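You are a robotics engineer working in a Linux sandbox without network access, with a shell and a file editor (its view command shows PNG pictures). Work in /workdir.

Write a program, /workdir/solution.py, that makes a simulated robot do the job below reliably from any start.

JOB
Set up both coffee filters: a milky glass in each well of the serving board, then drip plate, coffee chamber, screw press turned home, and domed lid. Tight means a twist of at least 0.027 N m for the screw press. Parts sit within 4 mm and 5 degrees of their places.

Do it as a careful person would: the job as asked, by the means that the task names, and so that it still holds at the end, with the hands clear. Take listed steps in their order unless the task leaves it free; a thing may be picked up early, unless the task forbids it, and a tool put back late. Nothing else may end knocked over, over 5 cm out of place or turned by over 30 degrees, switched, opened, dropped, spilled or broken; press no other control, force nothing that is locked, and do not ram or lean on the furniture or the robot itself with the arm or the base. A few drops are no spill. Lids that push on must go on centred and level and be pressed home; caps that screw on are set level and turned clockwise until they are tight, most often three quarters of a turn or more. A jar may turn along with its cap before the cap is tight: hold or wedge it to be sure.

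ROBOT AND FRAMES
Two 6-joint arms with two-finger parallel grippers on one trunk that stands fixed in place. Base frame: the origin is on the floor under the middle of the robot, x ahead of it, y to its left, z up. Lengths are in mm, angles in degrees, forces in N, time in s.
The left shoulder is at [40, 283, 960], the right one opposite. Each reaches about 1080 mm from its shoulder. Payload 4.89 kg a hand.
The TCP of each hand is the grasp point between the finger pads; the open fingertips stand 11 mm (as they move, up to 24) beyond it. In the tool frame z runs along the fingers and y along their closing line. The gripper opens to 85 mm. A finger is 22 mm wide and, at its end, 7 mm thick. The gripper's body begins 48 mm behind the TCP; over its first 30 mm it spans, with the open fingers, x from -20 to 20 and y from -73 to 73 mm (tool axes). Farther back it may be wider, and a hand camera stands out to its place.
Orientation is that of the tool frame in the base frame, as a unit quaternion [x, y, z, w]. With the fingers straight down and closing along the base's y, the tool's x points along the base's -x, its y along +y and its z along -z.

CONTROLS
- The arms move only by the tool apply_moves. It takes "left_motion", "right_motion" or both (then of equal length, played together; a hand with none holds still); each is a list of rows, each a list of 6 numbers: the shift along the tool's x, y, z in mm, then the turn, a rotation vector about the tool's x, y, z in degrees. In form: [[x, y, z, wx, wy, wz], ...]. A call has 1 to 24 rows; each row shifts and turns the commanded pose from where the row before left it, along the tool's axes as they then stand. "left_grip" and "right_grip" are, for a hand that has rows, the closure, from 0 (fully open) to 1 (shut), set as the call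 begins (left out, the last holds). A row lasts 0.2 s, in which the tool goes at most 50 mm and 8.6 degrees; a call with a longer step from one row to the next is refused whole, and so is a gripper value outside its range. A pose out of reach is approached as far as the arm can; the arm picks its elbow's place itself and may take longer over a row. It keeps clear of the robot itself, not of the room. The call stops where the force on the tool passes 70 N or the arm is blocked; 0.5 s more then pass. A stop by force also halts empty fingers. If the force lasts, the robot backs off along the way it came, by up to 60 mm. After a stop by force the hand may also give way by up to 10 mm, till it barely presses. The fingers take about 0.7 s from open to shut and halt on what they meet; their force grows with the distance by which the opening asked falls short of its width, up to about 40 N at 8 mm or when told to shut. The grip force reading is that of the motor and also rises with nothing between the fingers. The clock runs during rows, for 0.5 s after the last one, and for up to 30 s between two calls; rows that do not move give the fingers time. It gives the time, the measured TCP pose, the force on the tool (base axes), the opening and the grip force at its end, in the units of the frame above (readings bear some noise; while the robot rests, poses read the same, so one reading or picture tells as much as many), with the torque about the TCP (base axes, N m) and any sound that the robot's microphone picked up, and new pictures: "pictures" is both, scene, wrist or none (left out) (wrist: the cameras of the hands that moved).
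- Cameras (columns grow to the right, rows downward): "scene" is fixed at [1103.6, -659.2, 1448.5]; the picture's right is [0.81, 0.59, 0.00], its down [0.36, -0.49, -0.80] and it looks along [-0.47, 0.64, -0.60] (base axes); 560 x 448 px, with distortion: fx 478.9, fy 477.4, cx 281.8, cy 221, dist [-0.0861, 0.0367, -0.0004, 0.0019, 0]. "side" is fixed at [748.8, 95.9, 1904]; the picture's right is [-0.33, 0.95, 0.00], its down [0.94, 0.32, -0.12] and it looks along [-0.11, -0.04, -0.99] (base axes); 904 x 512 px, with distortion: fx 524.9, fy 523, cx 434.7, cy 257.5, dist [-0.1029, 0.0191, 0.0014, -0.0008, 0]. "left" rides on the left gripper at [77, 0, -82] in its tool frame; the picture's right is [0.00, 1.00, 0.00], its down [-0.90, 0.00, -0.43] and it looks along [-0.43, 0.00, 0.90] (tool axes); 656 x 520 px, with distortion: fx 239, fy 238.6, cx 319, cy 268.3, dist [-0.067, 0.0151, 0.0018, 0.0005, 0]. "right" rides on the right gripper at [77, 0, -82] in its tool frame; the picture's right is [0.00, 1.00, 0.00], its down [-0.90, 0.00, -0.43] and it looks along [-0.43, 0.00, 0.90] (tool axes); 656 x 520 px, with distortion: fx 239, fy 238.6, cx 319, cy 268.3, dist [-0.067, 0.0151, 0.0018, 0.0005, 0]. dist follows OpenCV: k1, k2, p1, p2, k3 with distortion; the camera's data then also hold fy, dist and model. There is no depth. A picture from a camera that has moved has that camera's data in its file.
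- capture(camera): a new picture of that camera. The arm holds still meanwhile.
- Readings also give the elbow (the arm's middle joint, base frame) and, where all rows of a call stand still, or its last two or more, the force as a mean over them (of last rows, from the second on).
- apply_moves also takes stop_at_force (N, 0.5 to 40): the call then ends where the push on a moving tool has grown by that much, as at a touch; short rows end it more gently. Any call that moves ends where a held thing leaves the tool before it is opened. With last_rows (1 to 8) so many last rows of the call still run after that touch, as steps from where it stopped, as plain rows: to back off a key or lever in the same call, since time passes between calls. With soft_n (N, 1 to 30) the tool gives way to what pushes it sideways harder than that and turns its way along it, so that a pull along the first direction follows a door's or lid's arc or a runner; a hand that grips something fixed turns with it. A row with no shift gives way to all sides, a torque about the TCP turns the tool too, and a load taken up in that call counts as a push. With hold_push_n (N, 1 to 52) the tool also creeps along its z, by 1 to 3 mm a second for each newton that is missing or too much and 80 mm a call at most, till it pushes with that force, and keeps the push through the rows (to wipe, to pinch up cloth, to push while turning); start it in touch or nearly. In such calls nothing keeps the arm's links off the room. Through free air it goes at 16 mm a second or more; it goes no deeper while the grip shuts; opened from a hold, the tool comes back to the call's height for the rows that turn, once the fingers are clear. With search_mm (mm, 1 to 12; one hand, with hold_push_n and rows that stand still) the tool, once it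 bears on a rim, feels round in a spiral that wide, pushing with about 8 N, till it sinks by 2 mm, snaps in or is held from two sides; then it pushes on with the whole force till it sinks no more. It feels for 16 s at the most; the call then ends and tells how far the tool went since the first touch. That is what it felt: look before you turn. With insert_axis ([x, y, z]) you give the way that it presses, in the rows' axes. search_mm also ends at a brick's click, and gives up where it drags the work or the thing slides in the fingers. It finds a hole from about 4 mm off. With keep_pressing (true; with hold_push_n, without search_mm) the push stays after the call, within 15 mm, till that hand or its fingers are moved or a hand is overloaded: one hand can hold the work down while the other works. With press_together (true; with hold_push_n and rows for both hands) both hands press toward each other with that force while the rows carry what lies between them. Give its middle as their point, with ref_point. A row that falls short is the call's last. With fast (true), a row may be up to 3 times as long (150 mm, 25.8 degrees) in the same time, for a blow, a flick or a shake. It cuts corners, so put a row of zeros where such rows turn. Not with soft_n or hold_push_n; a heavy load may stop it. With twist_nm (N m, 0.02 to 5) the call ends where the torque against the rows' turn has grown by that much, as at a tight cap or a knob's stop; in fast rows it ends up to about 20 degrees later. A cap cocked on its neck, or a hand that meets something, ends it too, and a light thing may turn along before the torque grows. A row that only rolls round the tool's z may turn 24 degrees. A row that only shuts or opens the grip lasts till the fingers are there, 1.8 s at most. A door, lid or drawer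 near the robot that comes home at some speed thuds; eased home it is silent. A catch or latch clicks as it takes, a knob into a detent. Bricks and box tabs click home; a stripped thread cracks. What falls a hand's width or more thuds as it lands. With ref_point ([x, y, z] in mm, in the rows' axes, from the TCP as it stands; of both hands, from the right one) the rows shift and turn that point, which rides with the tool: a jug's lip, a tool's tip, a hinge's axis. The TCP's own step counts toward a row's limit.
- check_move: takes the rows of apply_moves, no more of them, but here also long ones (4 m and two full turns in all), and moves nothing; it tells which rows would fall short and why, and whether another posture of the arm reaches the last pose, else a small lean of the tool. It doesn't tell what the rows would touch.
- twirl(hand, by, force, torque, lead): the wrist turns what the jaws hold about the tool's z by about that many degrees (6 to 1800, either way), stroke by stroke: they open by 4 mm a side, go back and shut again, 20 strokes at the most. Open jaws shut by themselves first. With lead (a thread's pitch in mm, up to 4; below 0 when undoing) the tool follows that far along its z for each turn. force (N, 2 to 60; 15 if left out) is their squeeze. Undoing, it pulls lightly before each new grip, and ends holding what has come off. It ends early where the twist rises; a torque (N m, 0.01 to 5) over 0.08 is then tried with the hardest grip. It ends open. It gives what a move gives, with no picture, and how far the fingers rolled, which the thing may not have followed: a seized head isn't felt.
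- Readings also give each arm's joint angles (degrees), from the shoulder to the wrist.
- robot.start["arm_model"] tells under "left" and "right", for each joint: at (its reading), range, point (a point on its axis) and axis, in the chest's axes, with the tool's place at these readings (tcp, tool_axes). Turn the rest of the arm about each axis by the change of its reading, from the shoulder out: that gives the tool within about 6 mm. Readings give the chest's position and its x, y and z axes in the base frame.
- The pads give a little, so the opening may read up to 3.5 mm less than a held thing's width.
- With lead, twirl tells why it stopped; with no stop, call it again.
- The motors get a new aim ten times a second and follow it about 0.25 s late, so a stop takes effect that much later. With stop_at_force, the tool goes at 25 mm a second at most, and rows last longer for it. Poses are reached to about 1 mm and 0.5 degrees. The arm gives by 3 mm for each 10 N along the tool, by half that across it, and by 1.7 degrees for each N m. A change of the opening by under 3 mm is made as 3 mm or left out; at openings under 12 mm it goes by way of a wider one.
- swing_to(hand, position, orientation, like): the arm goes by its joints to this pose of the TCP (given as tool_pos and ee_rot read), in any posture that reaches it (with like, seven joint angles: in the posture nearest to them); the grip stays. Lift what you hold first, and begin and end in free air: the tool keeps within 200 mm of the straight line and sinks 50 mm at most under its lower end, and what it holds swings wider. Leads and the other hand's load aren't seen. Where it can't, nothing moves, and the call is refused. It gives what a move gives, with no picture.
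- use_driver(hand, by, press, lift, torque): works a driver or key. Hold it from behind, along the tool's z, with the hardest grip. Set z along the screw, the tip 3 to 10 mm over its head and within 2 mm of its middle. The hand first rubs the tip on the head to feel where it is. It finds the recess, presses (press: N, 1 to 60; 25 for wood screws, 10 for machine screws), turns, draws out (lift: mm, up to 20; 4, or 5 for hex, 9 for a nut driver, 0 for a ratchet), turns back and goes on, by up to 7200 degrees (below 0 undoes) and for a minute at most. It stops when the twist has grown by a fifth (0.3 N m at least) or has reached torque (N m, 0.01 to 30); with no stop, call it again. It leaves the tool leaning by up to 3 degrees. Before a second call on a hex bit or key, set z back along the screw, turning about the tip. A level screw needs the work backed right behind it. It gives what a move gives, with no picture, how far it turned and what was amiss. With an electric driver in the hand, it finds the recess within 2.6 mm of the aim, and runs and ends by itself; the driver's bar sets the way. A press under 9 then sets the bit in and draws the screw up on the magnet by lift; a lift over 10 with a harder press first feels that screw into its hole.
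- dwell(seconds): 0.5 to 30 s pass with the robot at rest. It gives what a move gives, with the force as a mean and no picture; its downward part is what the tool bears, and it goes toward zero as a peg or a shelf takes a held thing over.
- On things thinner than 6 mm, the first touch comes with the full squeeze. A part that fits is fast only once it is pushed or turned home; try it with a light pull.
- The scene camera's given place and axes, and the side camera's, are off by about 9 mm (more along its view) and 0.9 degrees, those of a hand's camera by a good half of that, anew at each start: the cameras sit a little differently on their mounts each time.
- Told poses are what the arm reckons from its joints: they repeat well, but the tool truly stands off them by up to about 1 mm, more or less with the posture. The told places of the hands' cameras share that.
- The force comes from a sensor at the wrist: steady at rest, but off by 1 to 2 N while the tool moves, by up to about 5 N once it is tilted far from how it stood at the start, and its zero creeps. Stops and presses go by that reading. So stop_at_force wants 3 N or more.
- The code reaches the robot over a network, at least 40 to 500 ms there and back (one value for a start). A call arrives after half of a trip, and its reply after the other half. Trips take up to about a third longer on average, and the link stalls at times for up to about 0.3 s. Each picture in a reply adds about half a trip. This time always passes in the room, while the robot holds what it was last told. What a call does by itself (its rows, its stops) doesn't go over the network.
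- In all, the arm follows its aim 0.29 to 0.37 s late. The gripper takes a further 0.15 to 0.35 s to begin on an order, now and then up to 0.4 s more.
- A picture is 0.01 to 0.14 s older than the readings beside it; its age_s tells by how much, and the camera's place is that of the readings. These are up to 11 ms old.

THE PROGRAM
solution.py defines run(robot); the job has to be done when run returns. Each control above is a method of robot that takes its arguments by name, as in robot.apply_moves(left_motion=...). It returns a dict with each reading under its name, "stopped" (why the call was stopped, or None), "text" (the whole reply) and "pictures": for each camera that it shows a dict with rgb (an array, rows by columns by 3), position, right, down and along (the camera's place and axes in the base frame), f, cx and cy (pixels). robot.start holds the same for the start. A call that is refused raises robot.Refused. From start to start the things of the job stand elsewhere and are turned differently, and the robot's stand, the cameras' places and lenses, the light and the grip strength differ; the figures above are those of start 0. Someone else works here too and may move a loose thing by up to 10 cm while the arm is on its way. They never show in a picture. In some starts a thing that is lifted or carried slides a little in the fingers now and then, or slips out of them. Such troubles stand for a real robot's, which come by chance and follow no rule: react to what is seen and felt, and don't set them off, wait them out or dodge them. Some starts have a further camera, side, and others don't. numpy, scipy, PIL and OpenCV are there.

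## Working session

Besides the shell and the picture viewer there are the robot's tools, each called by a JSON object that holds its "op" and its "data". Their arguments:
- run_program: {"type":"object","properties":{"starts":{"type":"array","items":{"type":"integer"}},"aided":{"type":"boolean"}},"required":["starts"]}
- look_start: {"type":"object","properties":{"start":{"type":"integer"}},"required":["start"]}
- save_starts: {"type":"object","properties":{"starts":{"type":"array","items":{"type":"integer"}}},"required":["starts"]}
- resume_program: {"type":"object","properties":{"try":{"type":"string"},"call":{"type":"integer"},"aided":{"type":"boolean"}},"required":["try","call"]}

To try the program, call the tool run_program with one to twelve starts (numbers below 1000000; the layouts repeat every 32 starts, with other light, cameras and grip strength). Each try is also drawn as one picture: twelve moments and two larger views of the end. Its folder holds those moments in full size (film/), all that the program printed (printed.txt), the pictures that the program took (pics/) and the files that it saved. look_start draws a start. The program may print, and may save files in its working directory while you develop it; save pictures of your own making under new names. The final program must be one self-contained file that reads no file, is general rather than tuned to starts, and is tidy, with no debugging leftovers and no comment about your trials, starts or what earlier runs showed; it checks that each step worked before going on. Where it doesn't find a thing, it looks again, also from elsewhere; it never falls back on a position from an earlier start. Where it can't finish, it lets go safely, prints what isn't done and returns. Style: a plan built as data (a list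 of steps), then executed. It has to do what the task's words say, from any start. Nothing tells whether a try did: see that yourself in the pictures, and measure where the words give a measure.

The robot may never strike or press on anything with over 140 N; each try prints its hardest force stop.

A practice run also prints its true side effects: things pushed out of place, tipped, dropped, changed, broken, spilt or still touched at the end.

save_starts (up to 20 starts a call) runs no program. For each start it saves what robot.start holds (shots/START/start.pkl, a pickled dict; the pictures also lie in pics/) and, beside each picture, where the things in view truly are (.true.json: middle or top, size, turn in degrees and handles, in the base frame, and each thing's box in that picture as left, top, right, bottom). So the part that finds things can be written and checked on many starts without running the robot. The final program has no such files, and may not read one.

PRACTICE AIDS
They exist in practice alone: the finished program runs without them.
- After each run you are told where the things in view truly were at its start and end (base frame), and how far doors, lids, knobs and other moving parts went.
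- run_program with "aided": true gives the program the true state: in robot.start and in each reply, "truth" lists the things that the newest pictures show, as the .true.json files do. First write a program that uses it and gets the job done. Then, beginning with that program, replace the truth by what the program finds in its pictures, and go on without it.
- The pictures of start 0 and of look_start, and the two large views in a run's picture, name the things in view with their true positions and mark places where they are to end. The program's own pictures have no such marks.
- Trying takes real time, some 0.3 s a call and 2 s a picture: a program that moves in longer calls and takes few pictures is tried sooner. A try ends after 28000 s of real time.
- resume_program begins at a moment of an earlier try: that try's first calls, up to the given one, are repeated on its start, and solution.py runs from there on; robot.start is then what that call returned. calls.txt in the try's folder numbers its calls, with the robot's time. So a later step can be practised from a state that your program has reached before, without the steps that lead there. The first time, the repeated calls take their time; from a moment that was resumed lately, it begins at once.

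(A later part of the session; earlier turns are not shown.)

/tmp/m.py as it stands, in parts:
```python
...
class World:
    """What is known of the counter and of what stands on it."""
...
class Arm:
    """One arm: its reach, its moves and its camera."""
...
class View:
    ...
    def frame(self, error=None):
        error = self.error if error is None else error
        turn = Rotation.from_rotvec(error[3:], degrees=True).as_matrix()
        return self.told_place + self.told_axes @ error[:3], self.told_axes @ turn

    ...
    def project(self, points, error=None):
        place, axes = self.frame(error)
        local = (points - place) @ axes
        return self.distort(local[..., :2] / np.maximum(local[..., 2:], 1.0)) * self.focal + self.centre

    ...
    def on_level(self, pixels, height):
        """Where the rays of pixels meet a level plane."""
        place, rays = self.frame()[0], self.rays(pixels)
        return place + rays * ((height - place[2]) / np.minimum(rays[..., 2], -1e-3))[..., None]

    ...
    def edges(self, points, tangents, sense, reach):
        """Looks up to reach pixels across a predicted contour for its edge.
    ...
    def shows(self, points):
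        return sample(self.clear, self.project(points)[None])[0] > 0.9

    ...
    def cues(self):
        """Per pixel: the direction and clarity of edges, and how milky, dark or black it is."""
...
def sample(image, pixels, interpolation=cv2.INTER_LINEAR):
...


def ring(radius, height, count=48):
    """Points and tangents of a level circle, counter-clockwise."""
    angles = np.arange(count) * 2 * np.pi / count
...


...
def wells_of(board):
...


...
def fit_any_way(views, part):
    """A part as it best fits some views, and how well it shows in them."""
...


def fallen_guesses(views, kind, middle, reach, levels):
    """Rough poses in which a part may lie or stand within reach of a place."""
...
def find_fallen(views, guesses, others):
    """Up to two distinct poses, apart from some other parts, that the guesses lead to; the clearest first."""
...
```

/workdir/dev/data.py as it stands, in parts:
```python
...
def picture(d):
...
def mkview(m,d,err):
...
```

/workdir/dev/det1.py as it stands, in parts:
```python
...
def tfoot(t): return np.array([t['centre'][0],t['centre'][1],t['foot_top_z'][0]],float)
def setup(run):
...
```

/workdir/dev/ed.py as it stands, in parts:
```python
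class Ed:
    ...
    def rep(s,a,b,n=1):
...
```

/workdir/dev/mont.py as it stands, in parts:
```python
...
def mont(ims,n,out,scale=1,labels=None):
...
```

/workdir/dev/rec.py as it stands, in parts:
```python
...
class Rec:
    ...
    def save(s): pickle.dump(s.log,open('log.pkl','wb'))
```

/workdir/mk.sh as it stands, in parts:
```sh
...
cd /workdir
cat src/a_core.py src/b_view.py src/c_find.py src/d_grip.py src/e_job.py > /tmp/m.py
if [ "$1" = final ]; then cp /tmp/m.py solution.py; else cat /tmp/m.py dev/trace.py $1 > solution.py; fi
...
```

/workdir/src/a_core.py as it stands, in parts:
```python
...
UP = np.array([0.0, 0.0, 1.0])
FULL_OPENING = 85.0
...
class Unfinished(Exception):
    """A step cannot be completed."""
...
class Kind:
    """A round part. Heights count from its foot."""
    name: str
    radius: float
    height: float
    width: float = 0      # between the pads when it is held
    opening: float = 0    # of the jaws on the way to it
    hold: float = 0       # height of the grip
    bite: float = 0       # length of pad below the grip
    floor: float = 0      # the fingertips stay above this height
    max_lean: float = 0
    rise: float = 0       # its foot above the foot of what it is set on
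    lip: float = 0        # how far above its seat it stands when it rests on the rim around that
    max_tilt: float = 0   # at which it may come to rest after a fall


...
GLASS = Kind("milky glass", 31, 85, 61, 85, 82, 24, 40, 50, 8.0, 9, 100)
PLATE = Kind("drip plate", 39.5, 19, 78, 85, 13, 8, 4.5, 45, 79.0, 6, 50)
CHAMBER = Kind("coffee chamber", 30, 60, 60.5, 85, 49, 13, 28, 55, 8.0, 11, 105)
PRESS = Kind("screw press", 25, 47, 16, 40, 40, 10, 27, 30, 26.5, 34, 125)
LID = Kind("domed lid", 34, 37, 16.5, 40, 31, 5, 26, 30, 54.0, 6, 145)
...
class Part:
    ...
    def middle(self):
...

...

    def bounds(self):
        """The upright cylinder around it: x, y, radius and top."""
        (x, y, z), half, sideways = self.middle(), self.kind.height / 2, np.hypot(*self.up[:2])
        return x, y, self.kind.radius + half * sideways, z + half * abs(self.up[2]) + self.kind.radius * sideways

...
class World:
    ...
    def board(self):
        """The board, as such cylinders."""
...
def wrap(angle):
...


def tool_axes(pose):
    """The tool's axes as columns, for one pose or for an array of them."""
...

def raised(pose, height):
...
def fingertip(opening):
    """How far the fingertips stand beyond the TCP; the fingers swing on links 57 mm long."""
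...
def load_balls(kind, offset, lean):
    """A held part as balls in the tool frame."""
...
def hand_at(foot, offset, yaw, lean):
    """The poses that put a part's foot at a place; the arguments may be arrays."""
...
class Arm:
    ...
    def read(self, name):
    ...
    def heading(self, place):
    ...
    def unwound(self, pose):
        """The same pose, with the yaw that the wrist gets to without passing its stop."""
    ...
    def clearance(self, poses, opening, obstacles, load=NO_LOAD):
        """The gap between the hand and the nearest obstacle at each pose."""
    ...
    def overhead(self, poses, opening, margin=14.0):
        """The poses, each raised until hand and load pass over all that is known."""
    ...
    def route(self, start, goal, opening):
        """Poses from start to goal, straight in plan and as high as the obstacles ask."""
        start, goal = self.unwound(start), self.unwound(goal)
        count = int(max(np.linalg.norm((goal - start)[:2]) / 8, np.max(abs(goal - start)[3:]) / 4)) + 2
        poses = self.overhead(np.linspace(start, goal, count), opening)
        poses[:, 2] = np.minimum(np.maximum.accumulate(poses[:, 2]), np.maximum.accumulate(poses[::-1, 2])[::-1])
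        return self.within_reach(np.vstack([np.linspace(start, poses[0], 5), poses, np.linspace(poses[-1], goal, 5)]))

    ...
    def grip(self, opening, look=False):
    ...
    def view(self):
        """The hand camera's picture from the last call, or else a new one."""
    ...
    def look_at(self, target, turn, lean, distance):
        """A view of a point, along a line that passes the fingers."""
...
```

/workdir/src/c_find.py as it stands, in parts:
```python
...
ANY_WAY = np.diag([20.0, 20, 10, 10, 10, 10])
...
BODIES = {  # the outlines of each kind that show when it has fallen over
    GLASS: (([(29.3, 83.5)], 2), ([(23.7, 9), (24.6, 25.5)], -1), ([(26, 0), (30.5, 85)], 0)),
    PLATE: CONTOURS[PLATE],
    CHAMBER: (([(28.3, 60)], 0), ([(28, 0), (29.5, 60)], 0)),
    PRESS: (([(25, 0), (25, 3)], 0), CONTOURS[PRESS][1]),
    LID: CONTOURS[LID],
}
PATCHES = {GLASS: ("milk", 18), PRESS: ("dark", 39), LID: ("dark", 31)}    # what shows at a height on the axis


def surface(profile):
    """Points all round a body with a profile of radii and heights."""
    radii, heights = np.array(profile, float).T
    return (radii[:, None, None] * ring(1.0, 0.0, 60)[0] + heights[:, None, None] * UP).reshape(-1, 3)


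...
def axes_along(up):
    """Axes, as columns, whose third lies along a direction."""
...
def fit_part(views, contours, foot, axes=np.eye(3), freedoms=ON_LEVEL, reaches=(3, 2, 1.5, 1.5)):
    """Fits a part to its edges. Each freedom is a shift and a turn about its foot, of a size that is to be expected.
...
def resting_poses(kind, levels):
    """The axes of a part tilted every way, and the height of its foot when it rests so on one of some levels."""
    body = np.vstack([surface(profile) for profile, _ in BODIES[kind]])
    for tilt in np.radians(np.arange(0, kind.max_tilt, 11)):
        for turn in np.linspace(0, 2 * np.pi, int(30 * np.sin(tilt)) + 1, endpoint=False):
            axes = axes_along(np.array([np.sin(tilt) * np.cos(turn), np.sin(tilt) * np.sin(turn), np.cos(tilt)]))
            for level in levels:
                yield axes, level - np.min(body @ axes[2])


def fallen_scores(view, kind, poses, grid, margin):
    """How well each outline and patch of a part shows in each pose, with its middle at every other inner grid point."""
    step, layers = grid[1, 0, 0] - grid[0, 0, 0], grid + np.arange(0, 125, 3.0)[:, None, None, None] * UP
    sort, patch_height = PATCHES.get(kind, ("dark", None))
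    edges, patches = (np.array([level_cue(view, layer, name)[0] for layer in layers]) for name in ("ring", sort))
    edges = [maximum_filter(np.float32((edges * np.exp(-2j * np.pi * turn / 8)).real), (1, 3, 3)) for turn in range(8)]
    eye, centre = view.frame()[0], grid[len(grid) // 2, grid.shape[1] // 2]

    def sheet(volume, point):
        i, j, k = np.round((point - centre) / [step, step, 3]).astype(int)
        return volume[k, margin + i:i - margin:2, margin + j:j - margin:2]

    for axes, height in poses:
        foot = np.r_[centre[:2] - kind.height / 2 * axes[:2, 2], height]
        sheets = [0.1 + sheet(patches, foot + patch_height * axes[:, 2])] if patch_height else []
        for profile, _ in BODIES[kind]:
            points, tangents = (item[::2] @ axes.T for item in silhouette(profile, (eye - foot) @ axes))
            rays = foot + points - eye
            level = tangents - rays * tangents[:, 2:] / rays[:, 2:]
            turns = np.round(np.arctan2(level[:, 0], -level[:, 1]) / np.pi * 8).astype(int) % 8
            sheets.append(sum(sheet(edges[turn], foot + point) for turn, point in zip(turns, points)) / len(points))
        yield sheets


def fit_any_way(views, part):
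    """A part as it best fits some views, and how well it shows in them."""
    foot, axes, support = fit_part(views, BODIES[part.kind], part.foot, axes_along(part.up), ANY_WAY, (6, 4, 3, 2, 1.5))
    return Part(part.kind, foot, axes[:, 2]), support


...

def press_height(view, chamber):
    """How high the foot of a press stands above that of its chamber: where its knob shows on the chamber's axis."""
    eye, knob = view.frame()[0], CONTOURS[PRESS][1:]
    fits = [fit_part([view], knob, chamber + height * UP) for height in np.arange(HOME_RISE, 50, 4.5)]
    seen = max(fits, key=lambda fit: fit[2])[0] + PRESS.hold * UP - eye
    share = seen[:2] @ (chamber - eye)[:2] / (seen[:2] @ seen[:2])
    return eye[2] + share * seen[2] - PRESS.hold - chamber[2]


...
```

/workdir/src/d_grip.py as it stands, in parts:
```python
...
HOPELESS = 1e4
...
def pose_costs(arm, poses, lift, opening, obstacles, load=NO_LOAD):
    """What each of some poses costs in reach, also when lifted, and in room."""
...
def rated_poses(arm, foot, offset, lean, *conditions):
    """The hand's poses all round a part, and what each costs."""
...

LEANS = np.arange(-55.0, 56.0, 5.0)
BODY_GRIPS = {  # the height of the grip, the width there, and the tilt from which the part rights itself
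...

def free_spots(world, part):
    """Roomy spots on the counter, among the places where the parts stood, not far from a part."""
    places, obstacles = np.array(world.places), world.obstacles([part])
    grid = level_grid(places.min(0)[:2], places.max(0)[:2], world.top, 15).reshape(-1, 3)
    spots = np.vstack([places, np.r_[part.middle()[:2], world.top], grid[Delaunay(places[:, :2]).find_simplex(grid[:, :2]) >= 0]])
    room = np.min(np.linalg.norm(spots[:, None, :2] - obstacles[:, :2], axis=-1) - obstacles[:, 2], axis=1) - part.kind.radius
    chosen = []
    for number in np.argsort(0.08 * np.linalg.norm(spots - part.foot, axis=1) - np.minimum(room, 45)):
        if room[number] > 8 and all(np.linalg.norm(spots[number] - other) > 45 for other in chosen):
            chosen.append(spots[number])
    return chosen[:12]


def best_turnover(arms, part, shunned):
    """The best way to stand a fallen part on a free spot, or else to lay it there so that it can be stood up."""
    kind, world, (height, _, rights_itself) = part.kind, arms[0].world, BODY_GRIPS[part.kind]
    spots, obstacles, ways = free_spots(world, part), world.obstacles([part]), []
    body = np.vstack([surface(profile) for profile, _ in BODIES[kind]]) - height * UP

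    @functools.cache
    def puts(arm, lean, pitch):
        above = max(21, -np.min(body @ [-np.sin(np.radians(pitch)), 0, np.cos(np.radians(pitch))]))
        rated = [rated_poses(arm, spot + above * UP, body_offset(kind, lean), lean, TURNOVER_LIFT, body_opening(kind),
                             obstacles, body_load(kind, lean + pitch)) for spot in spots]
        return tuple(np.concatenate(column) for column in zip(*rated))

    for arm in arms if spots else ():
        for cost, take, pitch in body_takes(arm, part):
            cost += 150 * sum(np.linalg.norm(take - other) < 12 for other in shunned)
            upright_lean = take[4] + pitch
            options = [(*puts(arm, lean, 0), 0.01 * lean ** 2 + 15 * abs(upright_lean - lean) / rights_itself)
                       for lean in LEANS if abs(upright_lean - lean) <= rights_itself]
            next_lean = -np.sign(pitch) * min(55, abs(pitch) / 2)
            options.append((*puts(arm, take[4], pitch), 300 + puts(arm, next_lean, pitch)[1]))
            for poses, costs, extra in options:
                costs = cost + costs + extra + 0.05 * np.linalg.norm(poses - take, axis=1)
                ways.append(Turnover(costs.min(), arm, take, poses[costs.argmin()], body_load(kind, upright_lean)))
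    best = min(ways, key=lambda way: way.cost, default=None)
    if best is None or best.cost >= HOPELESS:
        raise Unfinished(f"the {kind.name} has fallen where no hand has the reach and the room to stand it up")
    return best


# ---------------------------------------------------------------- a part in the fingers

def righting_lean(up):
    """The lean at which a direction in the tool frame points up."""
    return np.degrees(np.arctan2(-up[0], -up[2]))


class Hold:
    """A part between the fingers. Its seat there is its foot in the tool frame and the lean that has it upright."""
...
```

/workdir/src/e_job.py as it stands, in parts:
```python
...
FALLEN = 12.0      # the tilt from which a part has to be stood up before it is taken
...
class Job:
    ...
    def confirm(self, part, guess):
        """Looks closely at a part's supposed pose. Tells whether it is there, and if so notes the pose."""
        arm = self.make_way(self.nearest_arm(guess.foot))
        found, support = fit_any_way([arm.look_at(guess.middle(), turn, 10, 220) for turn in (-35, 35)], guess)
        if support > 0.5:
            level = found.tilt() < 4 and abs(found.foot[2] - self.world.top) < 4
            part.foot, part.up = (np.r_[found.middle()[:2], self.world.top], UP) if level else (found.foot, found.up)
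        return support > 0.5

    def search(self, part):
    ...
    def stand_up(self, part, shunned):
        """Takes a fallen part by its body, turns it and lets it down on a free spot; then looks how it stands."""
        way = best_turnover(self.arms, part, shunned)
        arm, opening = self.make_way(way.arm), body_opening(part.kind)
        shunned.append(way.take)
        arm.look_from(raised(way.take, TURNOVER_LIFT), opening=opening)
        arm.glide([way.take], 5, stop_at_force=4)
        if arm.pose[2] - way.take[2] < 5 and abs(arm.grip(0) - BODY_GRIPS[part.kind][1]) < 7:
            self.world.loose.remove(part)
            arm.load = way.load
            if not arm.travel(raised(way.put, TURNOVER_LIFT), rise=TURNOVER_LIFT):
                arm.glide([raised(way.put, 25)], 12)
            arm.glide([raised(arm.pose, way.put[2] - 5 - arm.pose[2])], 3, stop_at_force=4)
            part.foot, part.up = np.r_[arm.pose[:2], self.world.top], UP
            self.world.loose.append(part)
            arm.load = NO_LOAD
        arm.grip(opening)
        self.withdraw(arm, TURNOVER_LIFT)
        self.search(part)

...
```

```bash
cd /workdir; grep -h -A1 "confirm" runs/02[45]_*/trace.txt | grep -v "^--" | awk '/confirm/{c=$0; if(p)print "   (rejected)", p; p=c; next} /searched/{print p, "|", substr($0,index($0,"err")); p=""}' | sed 's/  */ /g' | cut -c1-130; cat dev/det1.py | head -40; cat dev/fallen.py
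```

```text
 35 158s confirm milky glass 0.74 [723.9 -76.2 828.5] 86.98 | err [-0.1 -0.2 -0.5] tilt 87
 50 218s confirm milky glass 0.85 [ 736.6 -110. 841.8] 0.32 | err [ 0.6 -0. 0.1] tilt 0
137 453s confirm screw press 0.78 [ 809.2 -134.4 833.1] 33.80 | err [ 0.2 -0.4 -0.9] tilt 34
152 506s confirm screw press 0.81 [ 824.5 -200.9 824.2] 0.50 | err [0.5 0.1 0.1] tilt 0
 35 165s confirm milky glass 0.84 [ 895.1 -202.2 827.8] 86.61 | err [ 0.1 0.8 -1.2] tilt 87
 50 225s confirm milky glass 0.68 [ 903.1 -198.2 827.6] 87.00 | err [ 0.1 0.8 -1.4] tilt 87
 65 288s confirm milky glass 0.87 [ 887.7 -182.1 841.5] 0.39 | err [-0.3 0.9 -0.5] tilt 0
 34 152s confirm milky glass 0.79 [ 819.7 -167.6 827.4] 86.58 | err [-0.3 0.4 -1.6] tilt 87
 49 211s confirm milky glass 0.88 [ 809.2 -154.4 841.9] 0.26 | err [-0.8 0.6 0.2] tilt 0
123 402s confirm coffee chamber 0.73 [736. 282.3 828.8] 1.69 | err [-2. 0.3 -0.3] tilt 0
150 480s confirm screw press 0.81 [749.7 -83.3 832.6] 37.53 | err [-1.3 -0.3 -0.4] tilt 39
165 533s confirm screw press 0.83 [ 770.6 -147.2 823.8] 0.65 | err [-1.4 0.8 0.2] tilt 0
 59 198s confirm drip plate 0.93 [ 428.9 -216.3 809.3] 0.28 | err [ 1.9 -1.3 0.5] tilt 0
 87 274s confirm drip plate 0.93 [ 805.1 -113.5 808.8] 0.37 | err [ 2.1 -1.5 0.5] tilt 0
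 (rejected) 115 350s confirm coffee chamber 0.49 [ 588.7 -159. 868.8] 9.11
117 357s confirm coffee chamber 0.54 [ 409.7 -192. 850.5] 98.86 | err [10.7 -8. 20.5] tilt 89
132 412s confirm coffee chamber 0.70 [ 372.3 -177.8 831.1] 88.93 | err [ 1.3 -1.8 1.1] tilt 89
145 459s confirm coffee chamber 0.72 [ 372.3 -177.9 830.9] 88.89 | err [ 1.3 -1.9 0.9] tilt 89
160 511s confirm coffee chamber 0.74 [ 362.4 -152.5 829.3] 1.46 | err [ 1.4 -1.5 0. ] tilt 0
190 598s confirm coffee chamber 0.82 [ 988.3 -162.7 830.1] 0.97 | err [ 1.3 -1.7 0. ] tilt 0
218 677s confirm screw press 0.83 [621.2 -52.3 816.4] 105.13 | err [ 1.2 -2.3 1.4] tilt 109
233 734s confirm screw press 0.87 [581. -50. 824.6] 0.50 | err [ 2. -1. 0.5] tilt 0
324 932s confirm screw press 0.88 [ 829.1 -191.6 823.8] 0.89 | err [ 1.1 -1.6 0.5] tilt 0
415 1133s confirm domed lid 0.58 [ 682.4 -222.7 845. ] 19.09 | err [ 9.4 -1.7 27. ] tilt 180
 34 152s confirm milky glass 0.85 [ 893.3 -191.2 841.4] 0.35 | err [ 1.3 -1.2 -0.2] tilt 0
 73 255s confirm drip plate 0.95 [ 893.5 -271.1 808.5] 0.61 | err [ 1.5 -1.1 -0.2] tilt 0
100 329s confirm drip plate 0.80 [862.9 200.6 809.5] 0.60 | err [-0.1 -0.4 -0.2] tilt 0
127 405s confirm coffee chamber 0.72 [ 768.1 -316.1 828.6] 1.50 | err [ 0.1 -1.1 -0.7] tilt 0
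154 484s confirm coffee chamber 0.71 [907.4 203.6 828.8] 1.38 | err [-0.6 0.6 -0.7] tilt 0
181 562s confirm screw press 0.83 [792.8 -15.5 814.1] 110.61 | err [ 0.8 -0.5 -0.9] tilt 109
 64 214s confirm drip plate 0.90 [ 906.2 -227.2 808.8] 0.67 | err [ 0.2 -0.2 0.4] tilt 0
 (rejected) 91 285s confirm drip plate 0.40 [991.8 161. 794.1] 54.71
 97 309s confirm drip plate 0.57 [1180.1 361.2 827.4] 38.58 | err [ 264.1 -128.8 18.4] tilt 180
import sys,time,re; sys.path[:0]=['/workdir/dev','/tmp']
from data import *; from mont import mont
import m; np.set_printoptions(suppress=True,precision=2,linewidth=200)
def tfoot(t): return np.array([t['centre'][0],t['centre'][1],t['foot_top_z'][0]],float)
def setup(run):
    run='/workdir/runs/'+run; L,P=load(run); step={e['n']:e.get('step','') for e in L}; errs={}
    for p in P: p['step']=step[p['n']]; p['kind']=next((k for k in m.KINDS if k.name in p['step']),None)
    for cam in('left','right'):
        err=np.zeros(6); V=[mkview(m,p,err) for p in P if p['cam']==cam and p['tag'].startswith('calibrate')]
        b=m.board_guesses(V[:4],np.array([[60,420,960],[60,-420,960.]]))[0]; b,q=m.fit_board(V,b,err); errs[cam]=err
    return L,P,errs,b
import sys; sys.path[:0]=['/workdir/dev']
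from det1 import *
import itertools
RUNS=['019_start9','021_start0','021_start1','021_start2','021_start3','022_start4','022_start5','022_start6']
def cases(runs=RUNS):
    for run in runs:
        L,P,errs,b=setup(run)
        Q=[p for p in P if p['tag'].endswith('look_at/look_from') and p['n']>20 and p['kind']]
        for step,G in itertools.groupby(Q,key=lambda p:p['step']):
            G=list(G)[:4]; k=G[0]['kind']; V=[mkview(m,p,errs[p['cam']]) for p in G]
            mid=np.mean([v.on_level([v.centre+[0,-55]],800)[0] for v in V],axis=0)
            T={(t['name'],tuple(np.round(np.array(t['centre'])/25))):t for p in G for t in p['truth']}.values()
            t=min([t for t in T if t['name']==k.name],key=lambda t:np.linalg.norm(t['centre']-mid)-t['tilt'])
            others=[m.Part(kk,tfoot(o)) for o in T for kk in m.KINDS if o['name']==kk.name and np.linalg.norm(np.array(o['centre'])-t['centre'])>20]
            yield run,k,V,mid,t,others,b
if __name__=='__main__':
    for run,k,V,mid,t,others,b in cases():
        t0=time.time(); F=m.find_fallen(V,k,mid,150,(b[2],b[2]+17),others)
        def d(f): c=f[0]+k.height/2*f[1][:,2]; return np.linalg.norm(c-t['centre']),c-t['centre'],np.degrees(np.arccos(f[1][2,2]))
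        e=d(F[0]); wrong=[f for f in F if d(f)[0]>8 or abs(d(f)[2]-t['tilt'])>12][:1]; right=[f for f in F if not(d(f)[0]>8 or abs(d(f)[2]-t['tilt'])>12)]
        print(run,k.name,'tilt',t['tilt'],'-> %.0f'%e[2],e[1],'sup %.2f coarse %.2f'%F[0][2:],'n right',len(right),'| wrong',['%.0fmm %.0fdeg sup %.2f coarse %.2f'%(d(f)[0],d(f)[2],*f[2:]) for f in wrong],'%.0fs'%(time.time()-t0),flush=True)
```

```bash
cd /workdir; cat dev/mont.py; cat > /tmp/s2.py <<'E'
import sys; sys.path[:0]=['/workdir/dev']
from det1 import *
import cv2
from PIL import Image
out=[]
for run,name,ns in (('025_start1','domed lid',range(409,416)),('025_start3','drip plate',range(85,98)),('025_start2','screw press',range(176,182))):
    L,P,errs,b=setup(run); C=[]
    for p in P:
        if p['n'] in ns:
            T=[t for t in p['truth'] if t['name']==name and t['tilt']>30]
            if T:
                v=mkview(m,p,errs[p['cam']]); c=np.array(T[0]['centre'],float); px=v.project(c[None])[0]; d=np.linalg.norm(v.frame()[0]-c)
                if v.shows(c[None])[0]:
                    r=int(239*75/d); C.append((d,cv2.resize(cv2.getRectSubPix(v.rgb,(2*r,2*r),tuple(map(float,px))),(260,260),interpolation=cv2.INTER_CUBIC),p['n']))
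    C.sort(key=lambda c:c[0]); print(run,[(int(c[0]),c[2]) for c in C]); row=[c[1] for c in C[:4]]; row+=[0*row[0]]*(4-len(row)); out.append(np.hstack(row))
Image.fromarray(np.vstack(out)).save('v/a.png')
E
python3 /tmp/s2.py
```

```text
import cv2,numpy as np
def mont(ims,n,out,scale=1,labels=None):
    ims=[np.ascontiguousarray(i if i.ndim==3 else np.dstack([i]*3)).astype(np.uint8) for i in ims]
    if scale!=1: ims=[cv2.resize(i,None,fx=scale,fy=scale,interpolation=cv2.INTER_CUBIC if scale>1 else cv2.INTER_AREA) for i in ims]
    if labels:
        for i,l in zip(ims,labels): cv2.putText(i,str(l),(3,14),0,0.45,(255,255,0),1)
    H=max(i.shape[0] for i in ims);W=max(i.shape[1] for i in ims)
    ims=[np.pad(i,((0,H-i.shape[0]),(0,W-i.shape[1]),(0,0))) for i in ims]
    while len(ims)%n: ims.append(np.zeros_like(ims[0]))
    cv2.imwrite(out,np.vstack([np.hstack(ims[k:k+n]) for k in range(0,len(ims),n)])[...,::-1])
025_start1 [(254, 415), (255, 414), (280, 410), (312, 413), (318, 411), (349, 412)]
025_start3 [(237, 96), (279, 97), (309, 93), (335, 92), (344, 87), (346, 94), (355, 86), (376, 95), (378, 85), (407, 88), (415, 91), (416, 89)]
025_start2 [(249, 180), (249, 181), (280, 176), (286, 177), (319, 179), (328, 178)]
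```

View /workdir/v/a.png

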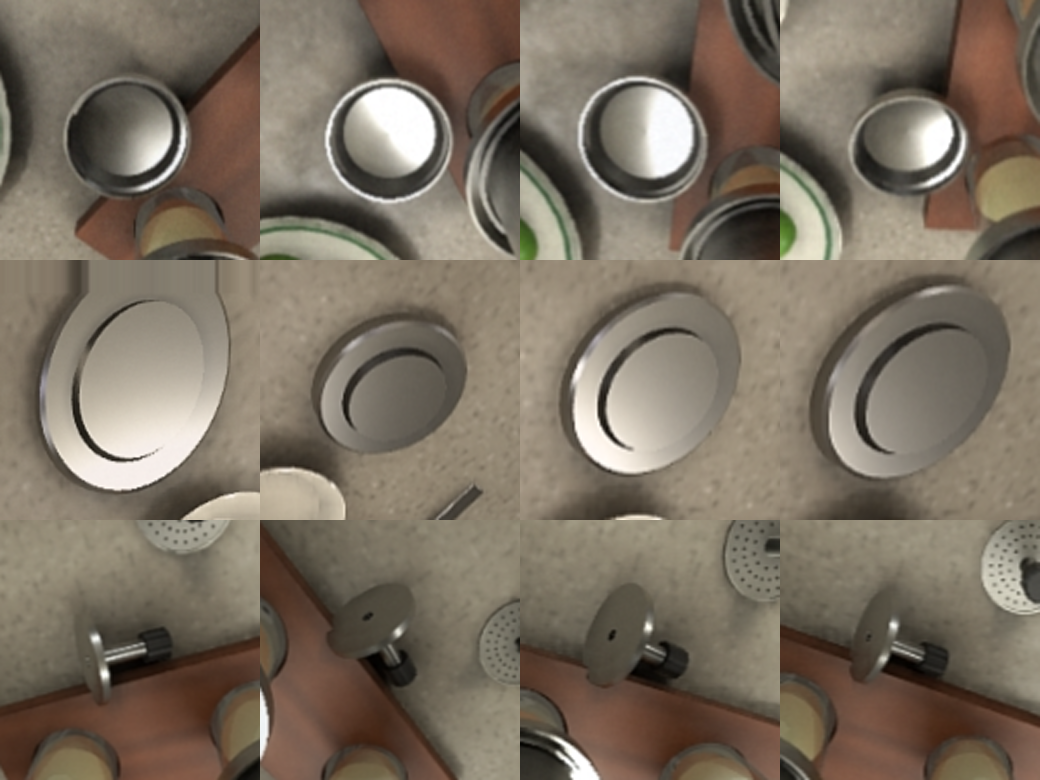

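```bash
cd /workdir; cat > /tmp/s3.py <<'E'
import sys; sys.path[:0]=['/workdir/dev']
from det1 import *
import cv2
from PIL import Image
from scipy.ndimage import maximum_filter
for run,name,ns in (('025_start1','domed lid',range(409,416)),('025_start3','drip plate',range(85,98))):
    L,P,errs,b=setup(run); V=[mkview(m,p,errs[p['cam']]) for p in P if p['n'] in ns]
    t=[t for p in P if p['n'] in ns for t in p['truth'] if t['name']==name and t['tilt']>30][0]; c=np.array(t['centre'],float); print(name,c,b[2])
    for sense in (1,-1,2,0):
        res=[]
        for z in np.arange(0,42,1.5):
            for r in np.arange(18,42,0.5):
                pts,tan=m.ring(r,0); s=0;n=0
                for v in V:
                    px,no,w=v.edges(pts+[c[0]+1.0,c[1]-1.2*(name=='domed lid'),b[2]+z],tan,sense,1.0); s+=w.sum(); n+=v.shows(pts+[c[0],c[1],b[2]+z]).sum()
                res.append(s/n)
        A=np.reshape(res,(28,48)); pk=sorted([(A[i,j],18+j*0.5,i*1.5) for i,j in zip(*np.nonzero(A==maximum_filter(A,5)))],reverse=True)[:4]
        print(' sense',sense,['%.2f r%.1f z%.1f'%p for p in pk])
L,P,errs,b=setup('025_start1'); row=[]
for p in P:
    if p['n'] in (109,110,116,117,127,128,129,130,131,132,144,145):
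        T=[t for t in p['truth'] if t['name']=='coffee chamber' and t['tilt']>30]
        if T:
            v=mkview(m,p,errs[p['cam']]); c=np.array(T[0]['centre'],float); px=v.project(c[None])[0]; d=np.linalg.norm(v.frame()[0]-c); r=int(239*65/d)
            row.append(cv2.resize(cv2.getRectSubPix(v.rgb,(2*r,2*r),tuple(map(float,px))),(170,170),interpolation=cv2.INTER_CUBIC))
mont(row,6,'v/a.png')
E
python3 /tmp/s3.py
```

```text
domed lid [ 673. -221.  818.] 800.1343888773572
 sense 1 ['0.79 r30.0 z39.0', '0.64 r28.5 z31.5', '0.35 r39.0 z16.5', '0.35 r37.5 z21.0']
 sense -1 ['0.82 r25.0 z24.0', '0.79 r33.0 z39.0', '0.60 r31.5 z30.0', '0.45 r27.5 z37.5']
 sense 2 ['0.86 r31.5 z39.0', '0.76 r24.0 z21.0', '0.63 r29.5 z33.0', '0.50 r26.5 z16.5']
 sense 0 ['0.90 r30.5 z36.0', '0.85 r25.0 z24.0', '0.74 r29.0 z30.0', '0.56 r35.5 z24.0']
drip plate [916. 490. 809.] 799.0808217112407
 sense 1 ['0.53 r38.0 z15.0', '0.51 r26.0 z13.5', '0.46 r41.5 z9.0', '0.43 r39.0 z1.5']
 sense -1 ['0.60 r24.5 z21.0', '0.45 r38.0 z10.5', '0.45 r36.5 z13.5', '0.25 r30.0 z0.0']
 sense 2 ['0.57 r39.5 z13.5', '0.54 r27.0 z15.0', '0.49 r23.5 z19.5', '0.48 r36.0 z16.5']
 sense 0 ['0.83 r37.0 z15.0', '0.76 r39.0 z12.0', '0.64 r24.5 z21.0', '0.62 r26.5 z16.5']
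```

View /workdir/v/a.png

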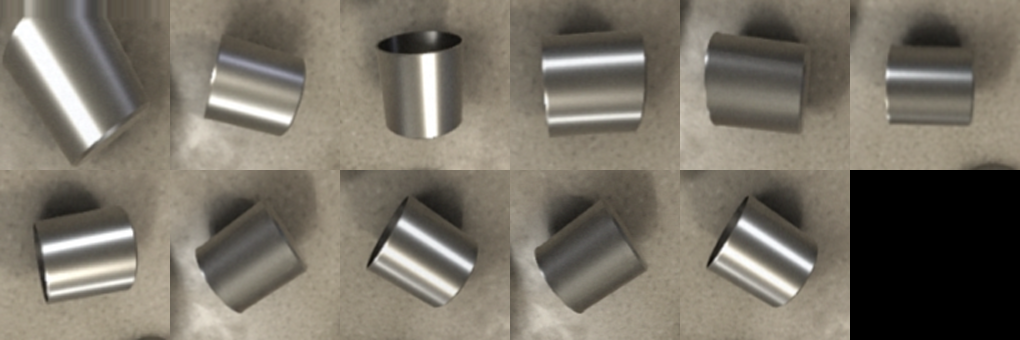

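```bash
cd /workdir; rm -rf /tmp/src_024; cp -r src /tmp/src_024; cat > /tmp/e1.py <<'E'
import sys; sys.path.insert(0,'/workdir/dev')
from ed import Ed
with Ed('a_core.py') as e:
    e.rep('''        """Poses from start to goal, straight in plan and as high as the obstacles ask."""
''','''        """Poses from start to goal, straight in plan and as high as the obstacles ask. A load is kept low."""
''')
    e.rep('''        poses = self.overhead(np.linspace(start, goal, count), opening)
        poses[:, 2] = np.minimum(np.maximum.accumulate(poses[:, 2]), np.maximum.accumulate(poses[::-1, 2])[::-1])
''','''        poses = np.linspace(start, goal, count)
        if len(self.load):
            poses[:, 2] = np.minimum(poses[:, 2], start[2])
        poses = self.overhead(poses, opening)
        heights = maximum_filter(poses[:, 2], 3)
        poses[:, 2] = np.minimum(np.maximum.accumulate(heights), np.maximum.accumulate(heights[::-1])[::-1])
''')
    e.rep('''    def bounds(self):''','''    def bearing(self):
        return np.degrees(np.arctan2(self.up[1], self.up[0]))

    def bounds(self):''')
    e.rep("# at which it may come to rest after a fall","# at which it may come to rest after a fall, short of upside down")
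with Ed('c_find.py') as e:
    e.rep('''PATCHES = {''','''UNDERSIDES = {  # and those that show when it is upside down
    PLATE: (([(37, 4), (39.3, 7), (39.3, 19)], 0), ([(25.5, 0)], 0)),
    CHAMBER: (([(26.5, 0)], 0), BODIES[CHAMBER][1]),
    LID: (([(31.5, -1)], 2), ([(25, 14)], -1)),
}
PATCHES = {''')
    e.rep('''def surface(profile):''','''def upside_down(kind, up):
    return kind in UNDERSIDES and up[2] < -0.65


def outlines(kind, up):
    return UNDERSIDES[kind] if upside_down(kind, up) else BODIES[kind]


def body_points(kind):
    return np.vstack([surface(profile) for profile, _ in BODIES[kind] + UNDERSIDES.get(kind, ())])


def surface(profile):''')
    e.rep('''    body = np.vstack([surface(profile) for profile, _ in BODIES[kind]])
    for tilt in np.radians(np.arange(0, kind.max_tilt, 11)):
''','''    body = body_points(kind)
    for tilt in np.radians([*range(0, kind.max_tilt, 11), *(range(147, 181, 11) if kind in UNDERSIDES else ())]):
''')
    e.rep('''        sheets = [0.1 + sheet(patches, foot + patch_height * axes[:, 2])] if patch_height else []
        for profile, _ in BODIES[kind]:
''','''        sheets = [0.1 + sheet(patches, foot + patch_height * axes[:, 2])] if patch_height else []
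        if upside_down(kind, axes[:, 2]):
            sheets = [np.full_like(hidden, 0.6) for hidden in sheets]
        for profile, _ in outlines(kind, axes[:, 2]):
''')
    e.rep('''    foot, axes, support = fit_part(views, BODIES[part.kind], part.foot, axes_along(part.up), ANY_WAY, (6, 4, 3, 2, 1.5))
''','''    contours = outlines(part.kind, part.up)
    foot, axes, support = fit_part(views, contours, part.foot, axes_along(part.up), ANY_WAY, (6, 4, 3, 2, 1.5))
''')
    e.rep('''def press_height(''','''def open_end_up(view, chamber):
    """A chamber with its axis pointing to its open end, which is dark within."""
    near_end = chamber.up * np.sign((view.frame()[0] - chamber.middle()) @ chamber.up)
    spots = chamber.middle() + ring(12, CHAMBER.height / 2, 12)[0] @ axes_along(near_end).T
    up = near_end if sample(view.cues["dark"], view.project(spots)[None]).mean() > 0.6 else -near_end
    return Part(CHAMBER, chamber.middle() - CHAMBER.height / 2 * up, up)


def press_height(''')
with Ed('d_grip.py') as e:
    s=open('/workdir/src/d_grip.py').read()
    a=s.index('LEANS = np.arange'); b=s.index('def free_spots'); c=s.index('def best_turnover'); d=s.index('# ---------------------------------------------------------------- a part in the fingers')
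    e.rep(s[a:b],'''LEANS = np.arange(-55, 56, 5)
BODY_GRIPS = {  # the height of the grip, the width there, and the tilt from which the part rights itself
    GLASS: (65, 59, 10), PLATE: (9, 78, 25), CHAMBER: (38, 57, 15), PRESS: (40, 16, 20), LID: (5, 66, 35)}
TURNOVER_LIFT = 60


@dataclass
class Turnover:
    """How an arm is to take a fallen part, and how to let it down again."""
    cost: float
    arm: Arm
    take: np.ndarray
    width: float
    pitch: float      # the part's tilt ahead of the hand, or None if it is taken by its two ends
    put: np.ndarray = None
    load: np.ndarray = None


def body_opening(width):
    return min(FULL_OPENING, width + 20)


def body_offset(width, lean):
    """The TCP of a hand at yaw 0 that holds a part by its body, seen from the place of that grip."""
    return tool_axes(np.r_[0, 0, 0, 0, lean])[:, 2] * (10 - fingertip(width))


def body_load(kind, upright_lean):
    height, width, _ = BODY_GRIPS[kind]
    return load_balls(kind, height * UP + body_offset(width, upright_lean), upright_lean)


def body_grips(part):
    """The ways to close the fingers on a fallen part: the height on its axis, the width, the yaw and the pitch."""
    kind, (height, width, _) = part.kind, BODY_GRIPS[part.kind]
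    for turn in range(0, 360, 30 if part.tilt() > 165 else 180):
        ahead = np.hypot(*part.up[:2]) * np.cos(np.radians(turn))
        yield height, width, part.bearing() + turn, np.degrees(np.arctan2(ahead, part.up[2]))
    if kind in (PRESS, LID) and 70 < part.tilt() < 120:
        yield from ((kind.height / 2, kind.height, part.bearing() + turn, None) for turn in (90, 270))


def body_takes(arm, part):
    """The turnovers, so far without a place to put it, that an arm can begin on a fallen part."""
    world, lifts = arm.world, np.arange(0.0, 9.0, 2.0)
    ground, things = np.vstack([world.board(), [*part.foot[:2], 3000, world.top]]), world.things([part])
    for (height, width, yaw, pitch), lean in itertools.product(body_grips(part), LEANS):
        pose = arm.unwound(hand_at(part.foot + height * part.up, body_offset(width, lean), yaw, lean))
        poses, opening = np.array([raised(pose, lift) for lift in lifts]), body_opening(width)
        low = np.minimum(arm.clearance(poses, width, ground), arm.clearance(poses, opening, ground)) < 1.5
        costs = pose_costs(arm, poses, TURNOVER_LIFT, opening, things) + 3 * lifts + HOPELESS * low
        meets_palm = part.kind is GLASS and abs(lean + pitch) > 115
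        if costs.min() < HOPELESS and not meets_palm:
            yield Turnover(costs.min() + 0.01 * lean ** 2, arm, poses[costs.argmin()], width, pitch)


''')
    e.rep(s[c:d],'''def best_turnover(arms, part, shunned):
    """The best way to stand a fallen part on a free spot, or else to lay it there so that it can be stood up."""
    kind, world, (height, width, rights_itself) = part.kind, arms[0].world, BODY_GRIPS[part.kind]
    spots, obstacles, body = free_spots(world, part), world.obstacles([part]), body_points(kind) - height * UP

    @functools.cache
    def puts(arm, lean, pitch, width):
        above = max(21, -np.min(body @ [-np.sin(np.radians(pitch)), 0, np.cos(np.radians(pitch))]))
        rated = [rated_poses(arm, spot + above * UP, body_offset(width, lean), lean, TURNOVER_LIFT,
                             body_opening(width), obstacles, body_load(kind, lean + pitch)) for spot in spots]
        return tuple(np.concatenate(column) for column in zip(*rated))

    def endings(way):
        """The lean and the pitch at which the part may be let down, and what that costs."""
        if way.pitch is None:
            yield way.take[4], 90, 600
            return
        for lean in LEANS:
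            pitch = 5 * round(wrap(way.take[4] + way.pitch - lean) / 5)
            if abs(pitch) <= rights_itself:
                yield lean, 0, 0.01 * lean ** 2 + 15 * abs(pitch) / rights_itself
            elif (lean == way.take[4] and abs(pitch) <= 120) or (abs(way.pitch) > 120 and 70 <= abs(pitch) <= 95):
                yield lean, pitch, 300 + abs(pitch) + puts(way.arm, -pitch / 2, pitch, width)[1]

    ways = []
    for way in (way for arm in arms if spots for way in body_takes(arm, part)):
        way.cost += 150 * sum(np.linalg.norm(way.take - other) < 12 for other in shunned)
        for lean, pitch, extra in endings(way):
            poses, costs = puts(way.arm, lean, pitch, way.width)
            costs = way.cost + costs + extra + 0.05 * np.linalg.norm(poses - way.take, axis=1)
            ways.append(replace(way, cost=costs.min(), put=poses[costs.argmin()], load=body_load(kind, lean + pitch)))
    best = min(ways, key=lambda way: way.cost, default=None)
    if best is None or best.cost >= HOPELESS:
        raise Unfinished(f"the {kind.name} has fallen where no hand has the reach and the room to stand it up")
    return best


''')
with Ed('e_job.py') as e:
    e.rep('''        if support > 0.5:
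            level = found.tilt() < 4 and abs(found.foot[2] - self.world.top) < 4
            part.foot, part.up = (np.r_[found.middle()[:2], self.world.top], UP) if level else (found.foot, found.up)
        return support > 0.5
''','''        if support < 0.62:
            return False
        if part.kind is CHAMBER:
            along = (found.bearing() - arm.heading(found.foot) + 90) % 180 - 90 if found.tilt() > FALLEN else 0
            found = open_end_up(arm.look_at(found.middle(), along, 30 * np.hypot(*found.up[:2]), 220), found)
        level = found.tilt() < 4 and abs(found.foot[2] - self.world.top) < 4
        part.foot, part.up = (np.r_[found.middle()[:2], self.world.top], UP) if level else (found.foot, found.up)
        return True
''')
    e.rep("body_opening(part.kind)","body_opening(way.width)")
    e.rep("BODY_GRIPS[part.kind][1]) < 7","way.width) < 7")
E
python3 /tmp/e1.py; ./mk.sh; cat /tmp/q7.py
```

```text
import sys; sys.path[:0]=['/workdir/dev']
from fallen import *
class Rb: pass
for run,k,V,mid,t,others,b in cases():
    t0=time.time(); F=m.find_fallen(V,m.fallen_guesses(V,k,mid,150,(b[2],b[2]+17)),others); p=F[0]
    print(run,k.name,t['tilt'],'-> %.0f'%p.tilt(),p.middle()-t['centre'],'sup',['%.2f'%m.fit_any_way(V,f)[1] for f in F],'%.0fs'%(time.time()-t0),end=' ')
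    L,P=load('runs/'+run); rb=Rb(); rb.start=dict(L[0]['reply'],pictures={q['cam']:picture(q) for q in P if q['n']==0})
    w=m.World(top=b[2]); w.stacks=[{m.WELL:m.Part(m.WELL,x)} for x in m.wells_of(b)]
    T={}
    for q in P:
        if q['n']<20:
            for o in q['truth']: T[(o['name'],tuple(np.round(np.array(o['centre'][:2])/30)))]=o
    al=[m.Part(kk,tfoot(o)) for o in T.values() for kk in m.KINDS if o['name']==kk.name]
    w.places=[a.foot for a in al]; own=min([a for a in al if a.kind is k],key=lambda a:np.linalg.norm(a.foot-p.foot)); w.loose=[a for a in al if a is not own]+[p]
    w.clutter=np.array([[*o['centre'][:2],max(o['size'][:2])/2,o['foot_top_z'][1]] for o in T.values() if any(s in o['name'] for s in('bowl','lime plate','juice','dish'))])
    arms=[m.Arm(rb,s,w) for s in('left','right')]
    if p.tilt()>12:
        t0=time.time()
        try: y=m.best_turnover(arms,p,[]); print('\n     ',y.arm.side,'%.0f'%y.cost,np.round(y.take),np.round(y.put),'%.0fs'%(time.time()-t0))
        except m.Unfinished as e: print(e)
    else: print()
```

```bash
cd /workdir; cat > dev/fallen2.py <<'E'
import sys; sys.path[:0]=['/workdir/dev']
from det1 import *
class Rb: pass
CASES=[('025_start1',115),('025_start1',131),('025_start1',217),('025_start1',414),('025_start2',180),('025_start3',96),('025_start3',90),('024_start4',34),('024_start9',149),('025_start2',99),('025_start2',126)]
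if __name__=='__main__':
  cache={}
  for run,n in CASES:
    if run not in cache: cache={run:setup(run)}
    L,P,errs,b=cache[run]
    G=[p for p in P if p['n']<n and p['tag'].endswith('search/look_at/look_from')][-4:]; k=G[0]['kind']; V=[mkview(m,p,errs[p['cam']]) for p in G]
    mid=np.mean([v.on_level([v.centre+[0,-55]],800)[0] for v in V],axis=0)
    T={}
    for p in G:
        for t in p['truth']:
            if not any(o['name']==t['name'] and np.linalg.norm(np.array(o['centre'])-t['centre'])<15 for o in T.values()): T[len(T)]=t
    T=list(T.values()); t=min([t for t in T if t['name']==k.name],key=lambda t:np.linalg.norm(t['centre']-mid)-t['tilt'])
    others=[m.Part(kk,tfoot(o)) for o in T for kk in m.KINDS if o['name']==kk.name and o is not t]
    t0=time.time(); F=m.find_fallen(V,m.fallen_guesses(V,k,mid,150,(b[2],b[2]+17)),others)
    print(run,n,k.name,t['tilt'],'from mid',np.round(t['centre']-mid)[:2],['%.0f %s %.2f'%(p.tilt(),np.round(p.middle()-t['centre']),m.fit_any_way(V,p)[1]) for p in F],'%.0fs'%(time.time()-t0),flush=True)
    if not F: continue
    p=F[0]
    if k is m.CHAMBER: print('    open end',[(round(float((v.frame()[0]-p.middle())@p.up)),round(float(m.open_end_up(v,p).up@p.up))) for v in V])
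    rb=Rb(); rb.start=dict(L[0]['reply'],pictures={q['cam']:picture(q) for q in P if q['n']==0})
    w=m.World(top=b[2]); w.stacks=[{m.WELL:m.Part(m.WELL,x)} for x in m.wells_of(b)]
    A={(o['name'],tuple(np.round(np.array(o['centre'][:2])/30))):o for q in P if q['n']<20 for o in q['truth']}
    w.places=[tfoot(o) for o in A.values() if any(o['name']==kk.name for kk in m.KINDS)]; w.loose=others+[p]
    w.clutter=np.array([[*o['centre'][:2],max(o['size'][:2])/2,o['foot_top_z'][1]] for o in A.values() if any(s in o['name'] for s in('bowl','lime plate','juice','dish'))])
    arms=[m.Arm(rb,s,w) for s in('left','right')]
    if p.tilt()>12:
        t0=time.time()
        try: y=m.best_turnover(arms,p,[]); print('     ',y.arm.side,'%.0f'%y.cost,np.round(y.take),y.pitch and round(y.pitch),np.round(y.put),'%.0fs'%(time.time()-t0))
        except m.Unfinished as e: print('     ',e)
E
timeout 570 python3 dev/fallen2.py
```

```text
025_start1 115 coffee chamber 89 from mid [-67. -84.] ['88 [162.  10.   4.] 0.57', '97 [11. -9. 23.] 0.57'] 10s
    open end [(-26, -1), (-78, 1), (-16, 1), (34, -1)]
      the coffee chamber has fallen where no hand has the reach and the room to stand it up
025_start1 131 coffee chamber 89 from mid [-35.  -9.] ['89 [ 2. -2. -1.] 0.63', '67 [-31. -12.  22.] 0.59'] 11s
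    open end [(21, -1), (-44, 1), (-10, 1), (52, 1)]
      left 52 [ 376. -189.  838.  -71.  -25.] 89 [ 402. -163.  844.  -48.   50.] 5s
025_start1 217 screw press 109 from mid [-20.  51.] ['106 [ 1. -3.  1.] 0.84', '81 [126.  37.  16.] 0.45'] 11s
      right 70 [616. -28. 827. -78.  40.] -106 [596. -45. 850.  23. -45.] 6s
025_start1 414 domed lid 180 from mid [ 40. -43.] ['179 [ 1. -1.  0.] 0.76', '118 [ 30. -63.  10.] 0.48'] 13s
      right 441 [ 676. -227.  837.  108.   40.] 179 [487. -46. 838.  28. -55.] 3s
025_start2 180 screw press 109 from mid [-9. 44.] ['110 [ 1. -1. -1.] 0.81'] 10s
      right 677 [786. -15. 831.  -8.  40.] None [731. -72. 833.  17.  40.] 1s
025_start3 96 drip plate 180 from mid [-75. 205.] ['147 [ 167. -364.   21.] 0.58'] 10s
      the drip plate has fallen where no hand has the reach and the room to stand it up
025_start3 90 drip plate 180 from mid [ 22. 224.] ['147 [ 118. -356.    7.] 0.47', '24 [  84. -340.   -4.] 0.48'] 9s
      the drip plate has fallen where no hand has the reach and the room to stand it up
024_start4 34 milky glass 87 from mid [ -4. -85.] ['86 [ 0.  0. -2.] 0.79'] 13s
      right 115 [ 895. -228.  845.  -90.  -20.] 86 [ 883. -178.  869.  -38.   55.] 1s
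024_start9 149 screw press 39 from mid [ -5. -12.] ['38 [-1. -0. -1.] 0.79', '133 [  9.  28. -33.] 0.67'] 10s
      right 13 [744. -97. 859.  68.  20.] -38 [ 775. -146.  853.   41.  -20.] 4s
025_start2 99 drip plate 0 from mid [ -2. -20.] ['0 [-0. -0.  0.] 0.85', '170 [148. -89.  -4.] 0.56'] 8s
025_start2 126 coffee chamber 0 from mid [ 17. -22.] ['1 [ 0. -1. -1.] 0.78', '93 [-91.  47.   4.] 0.49'] 11s
    open end [(251, 1), (252, 1), (249, 1), (252, 1)]
```

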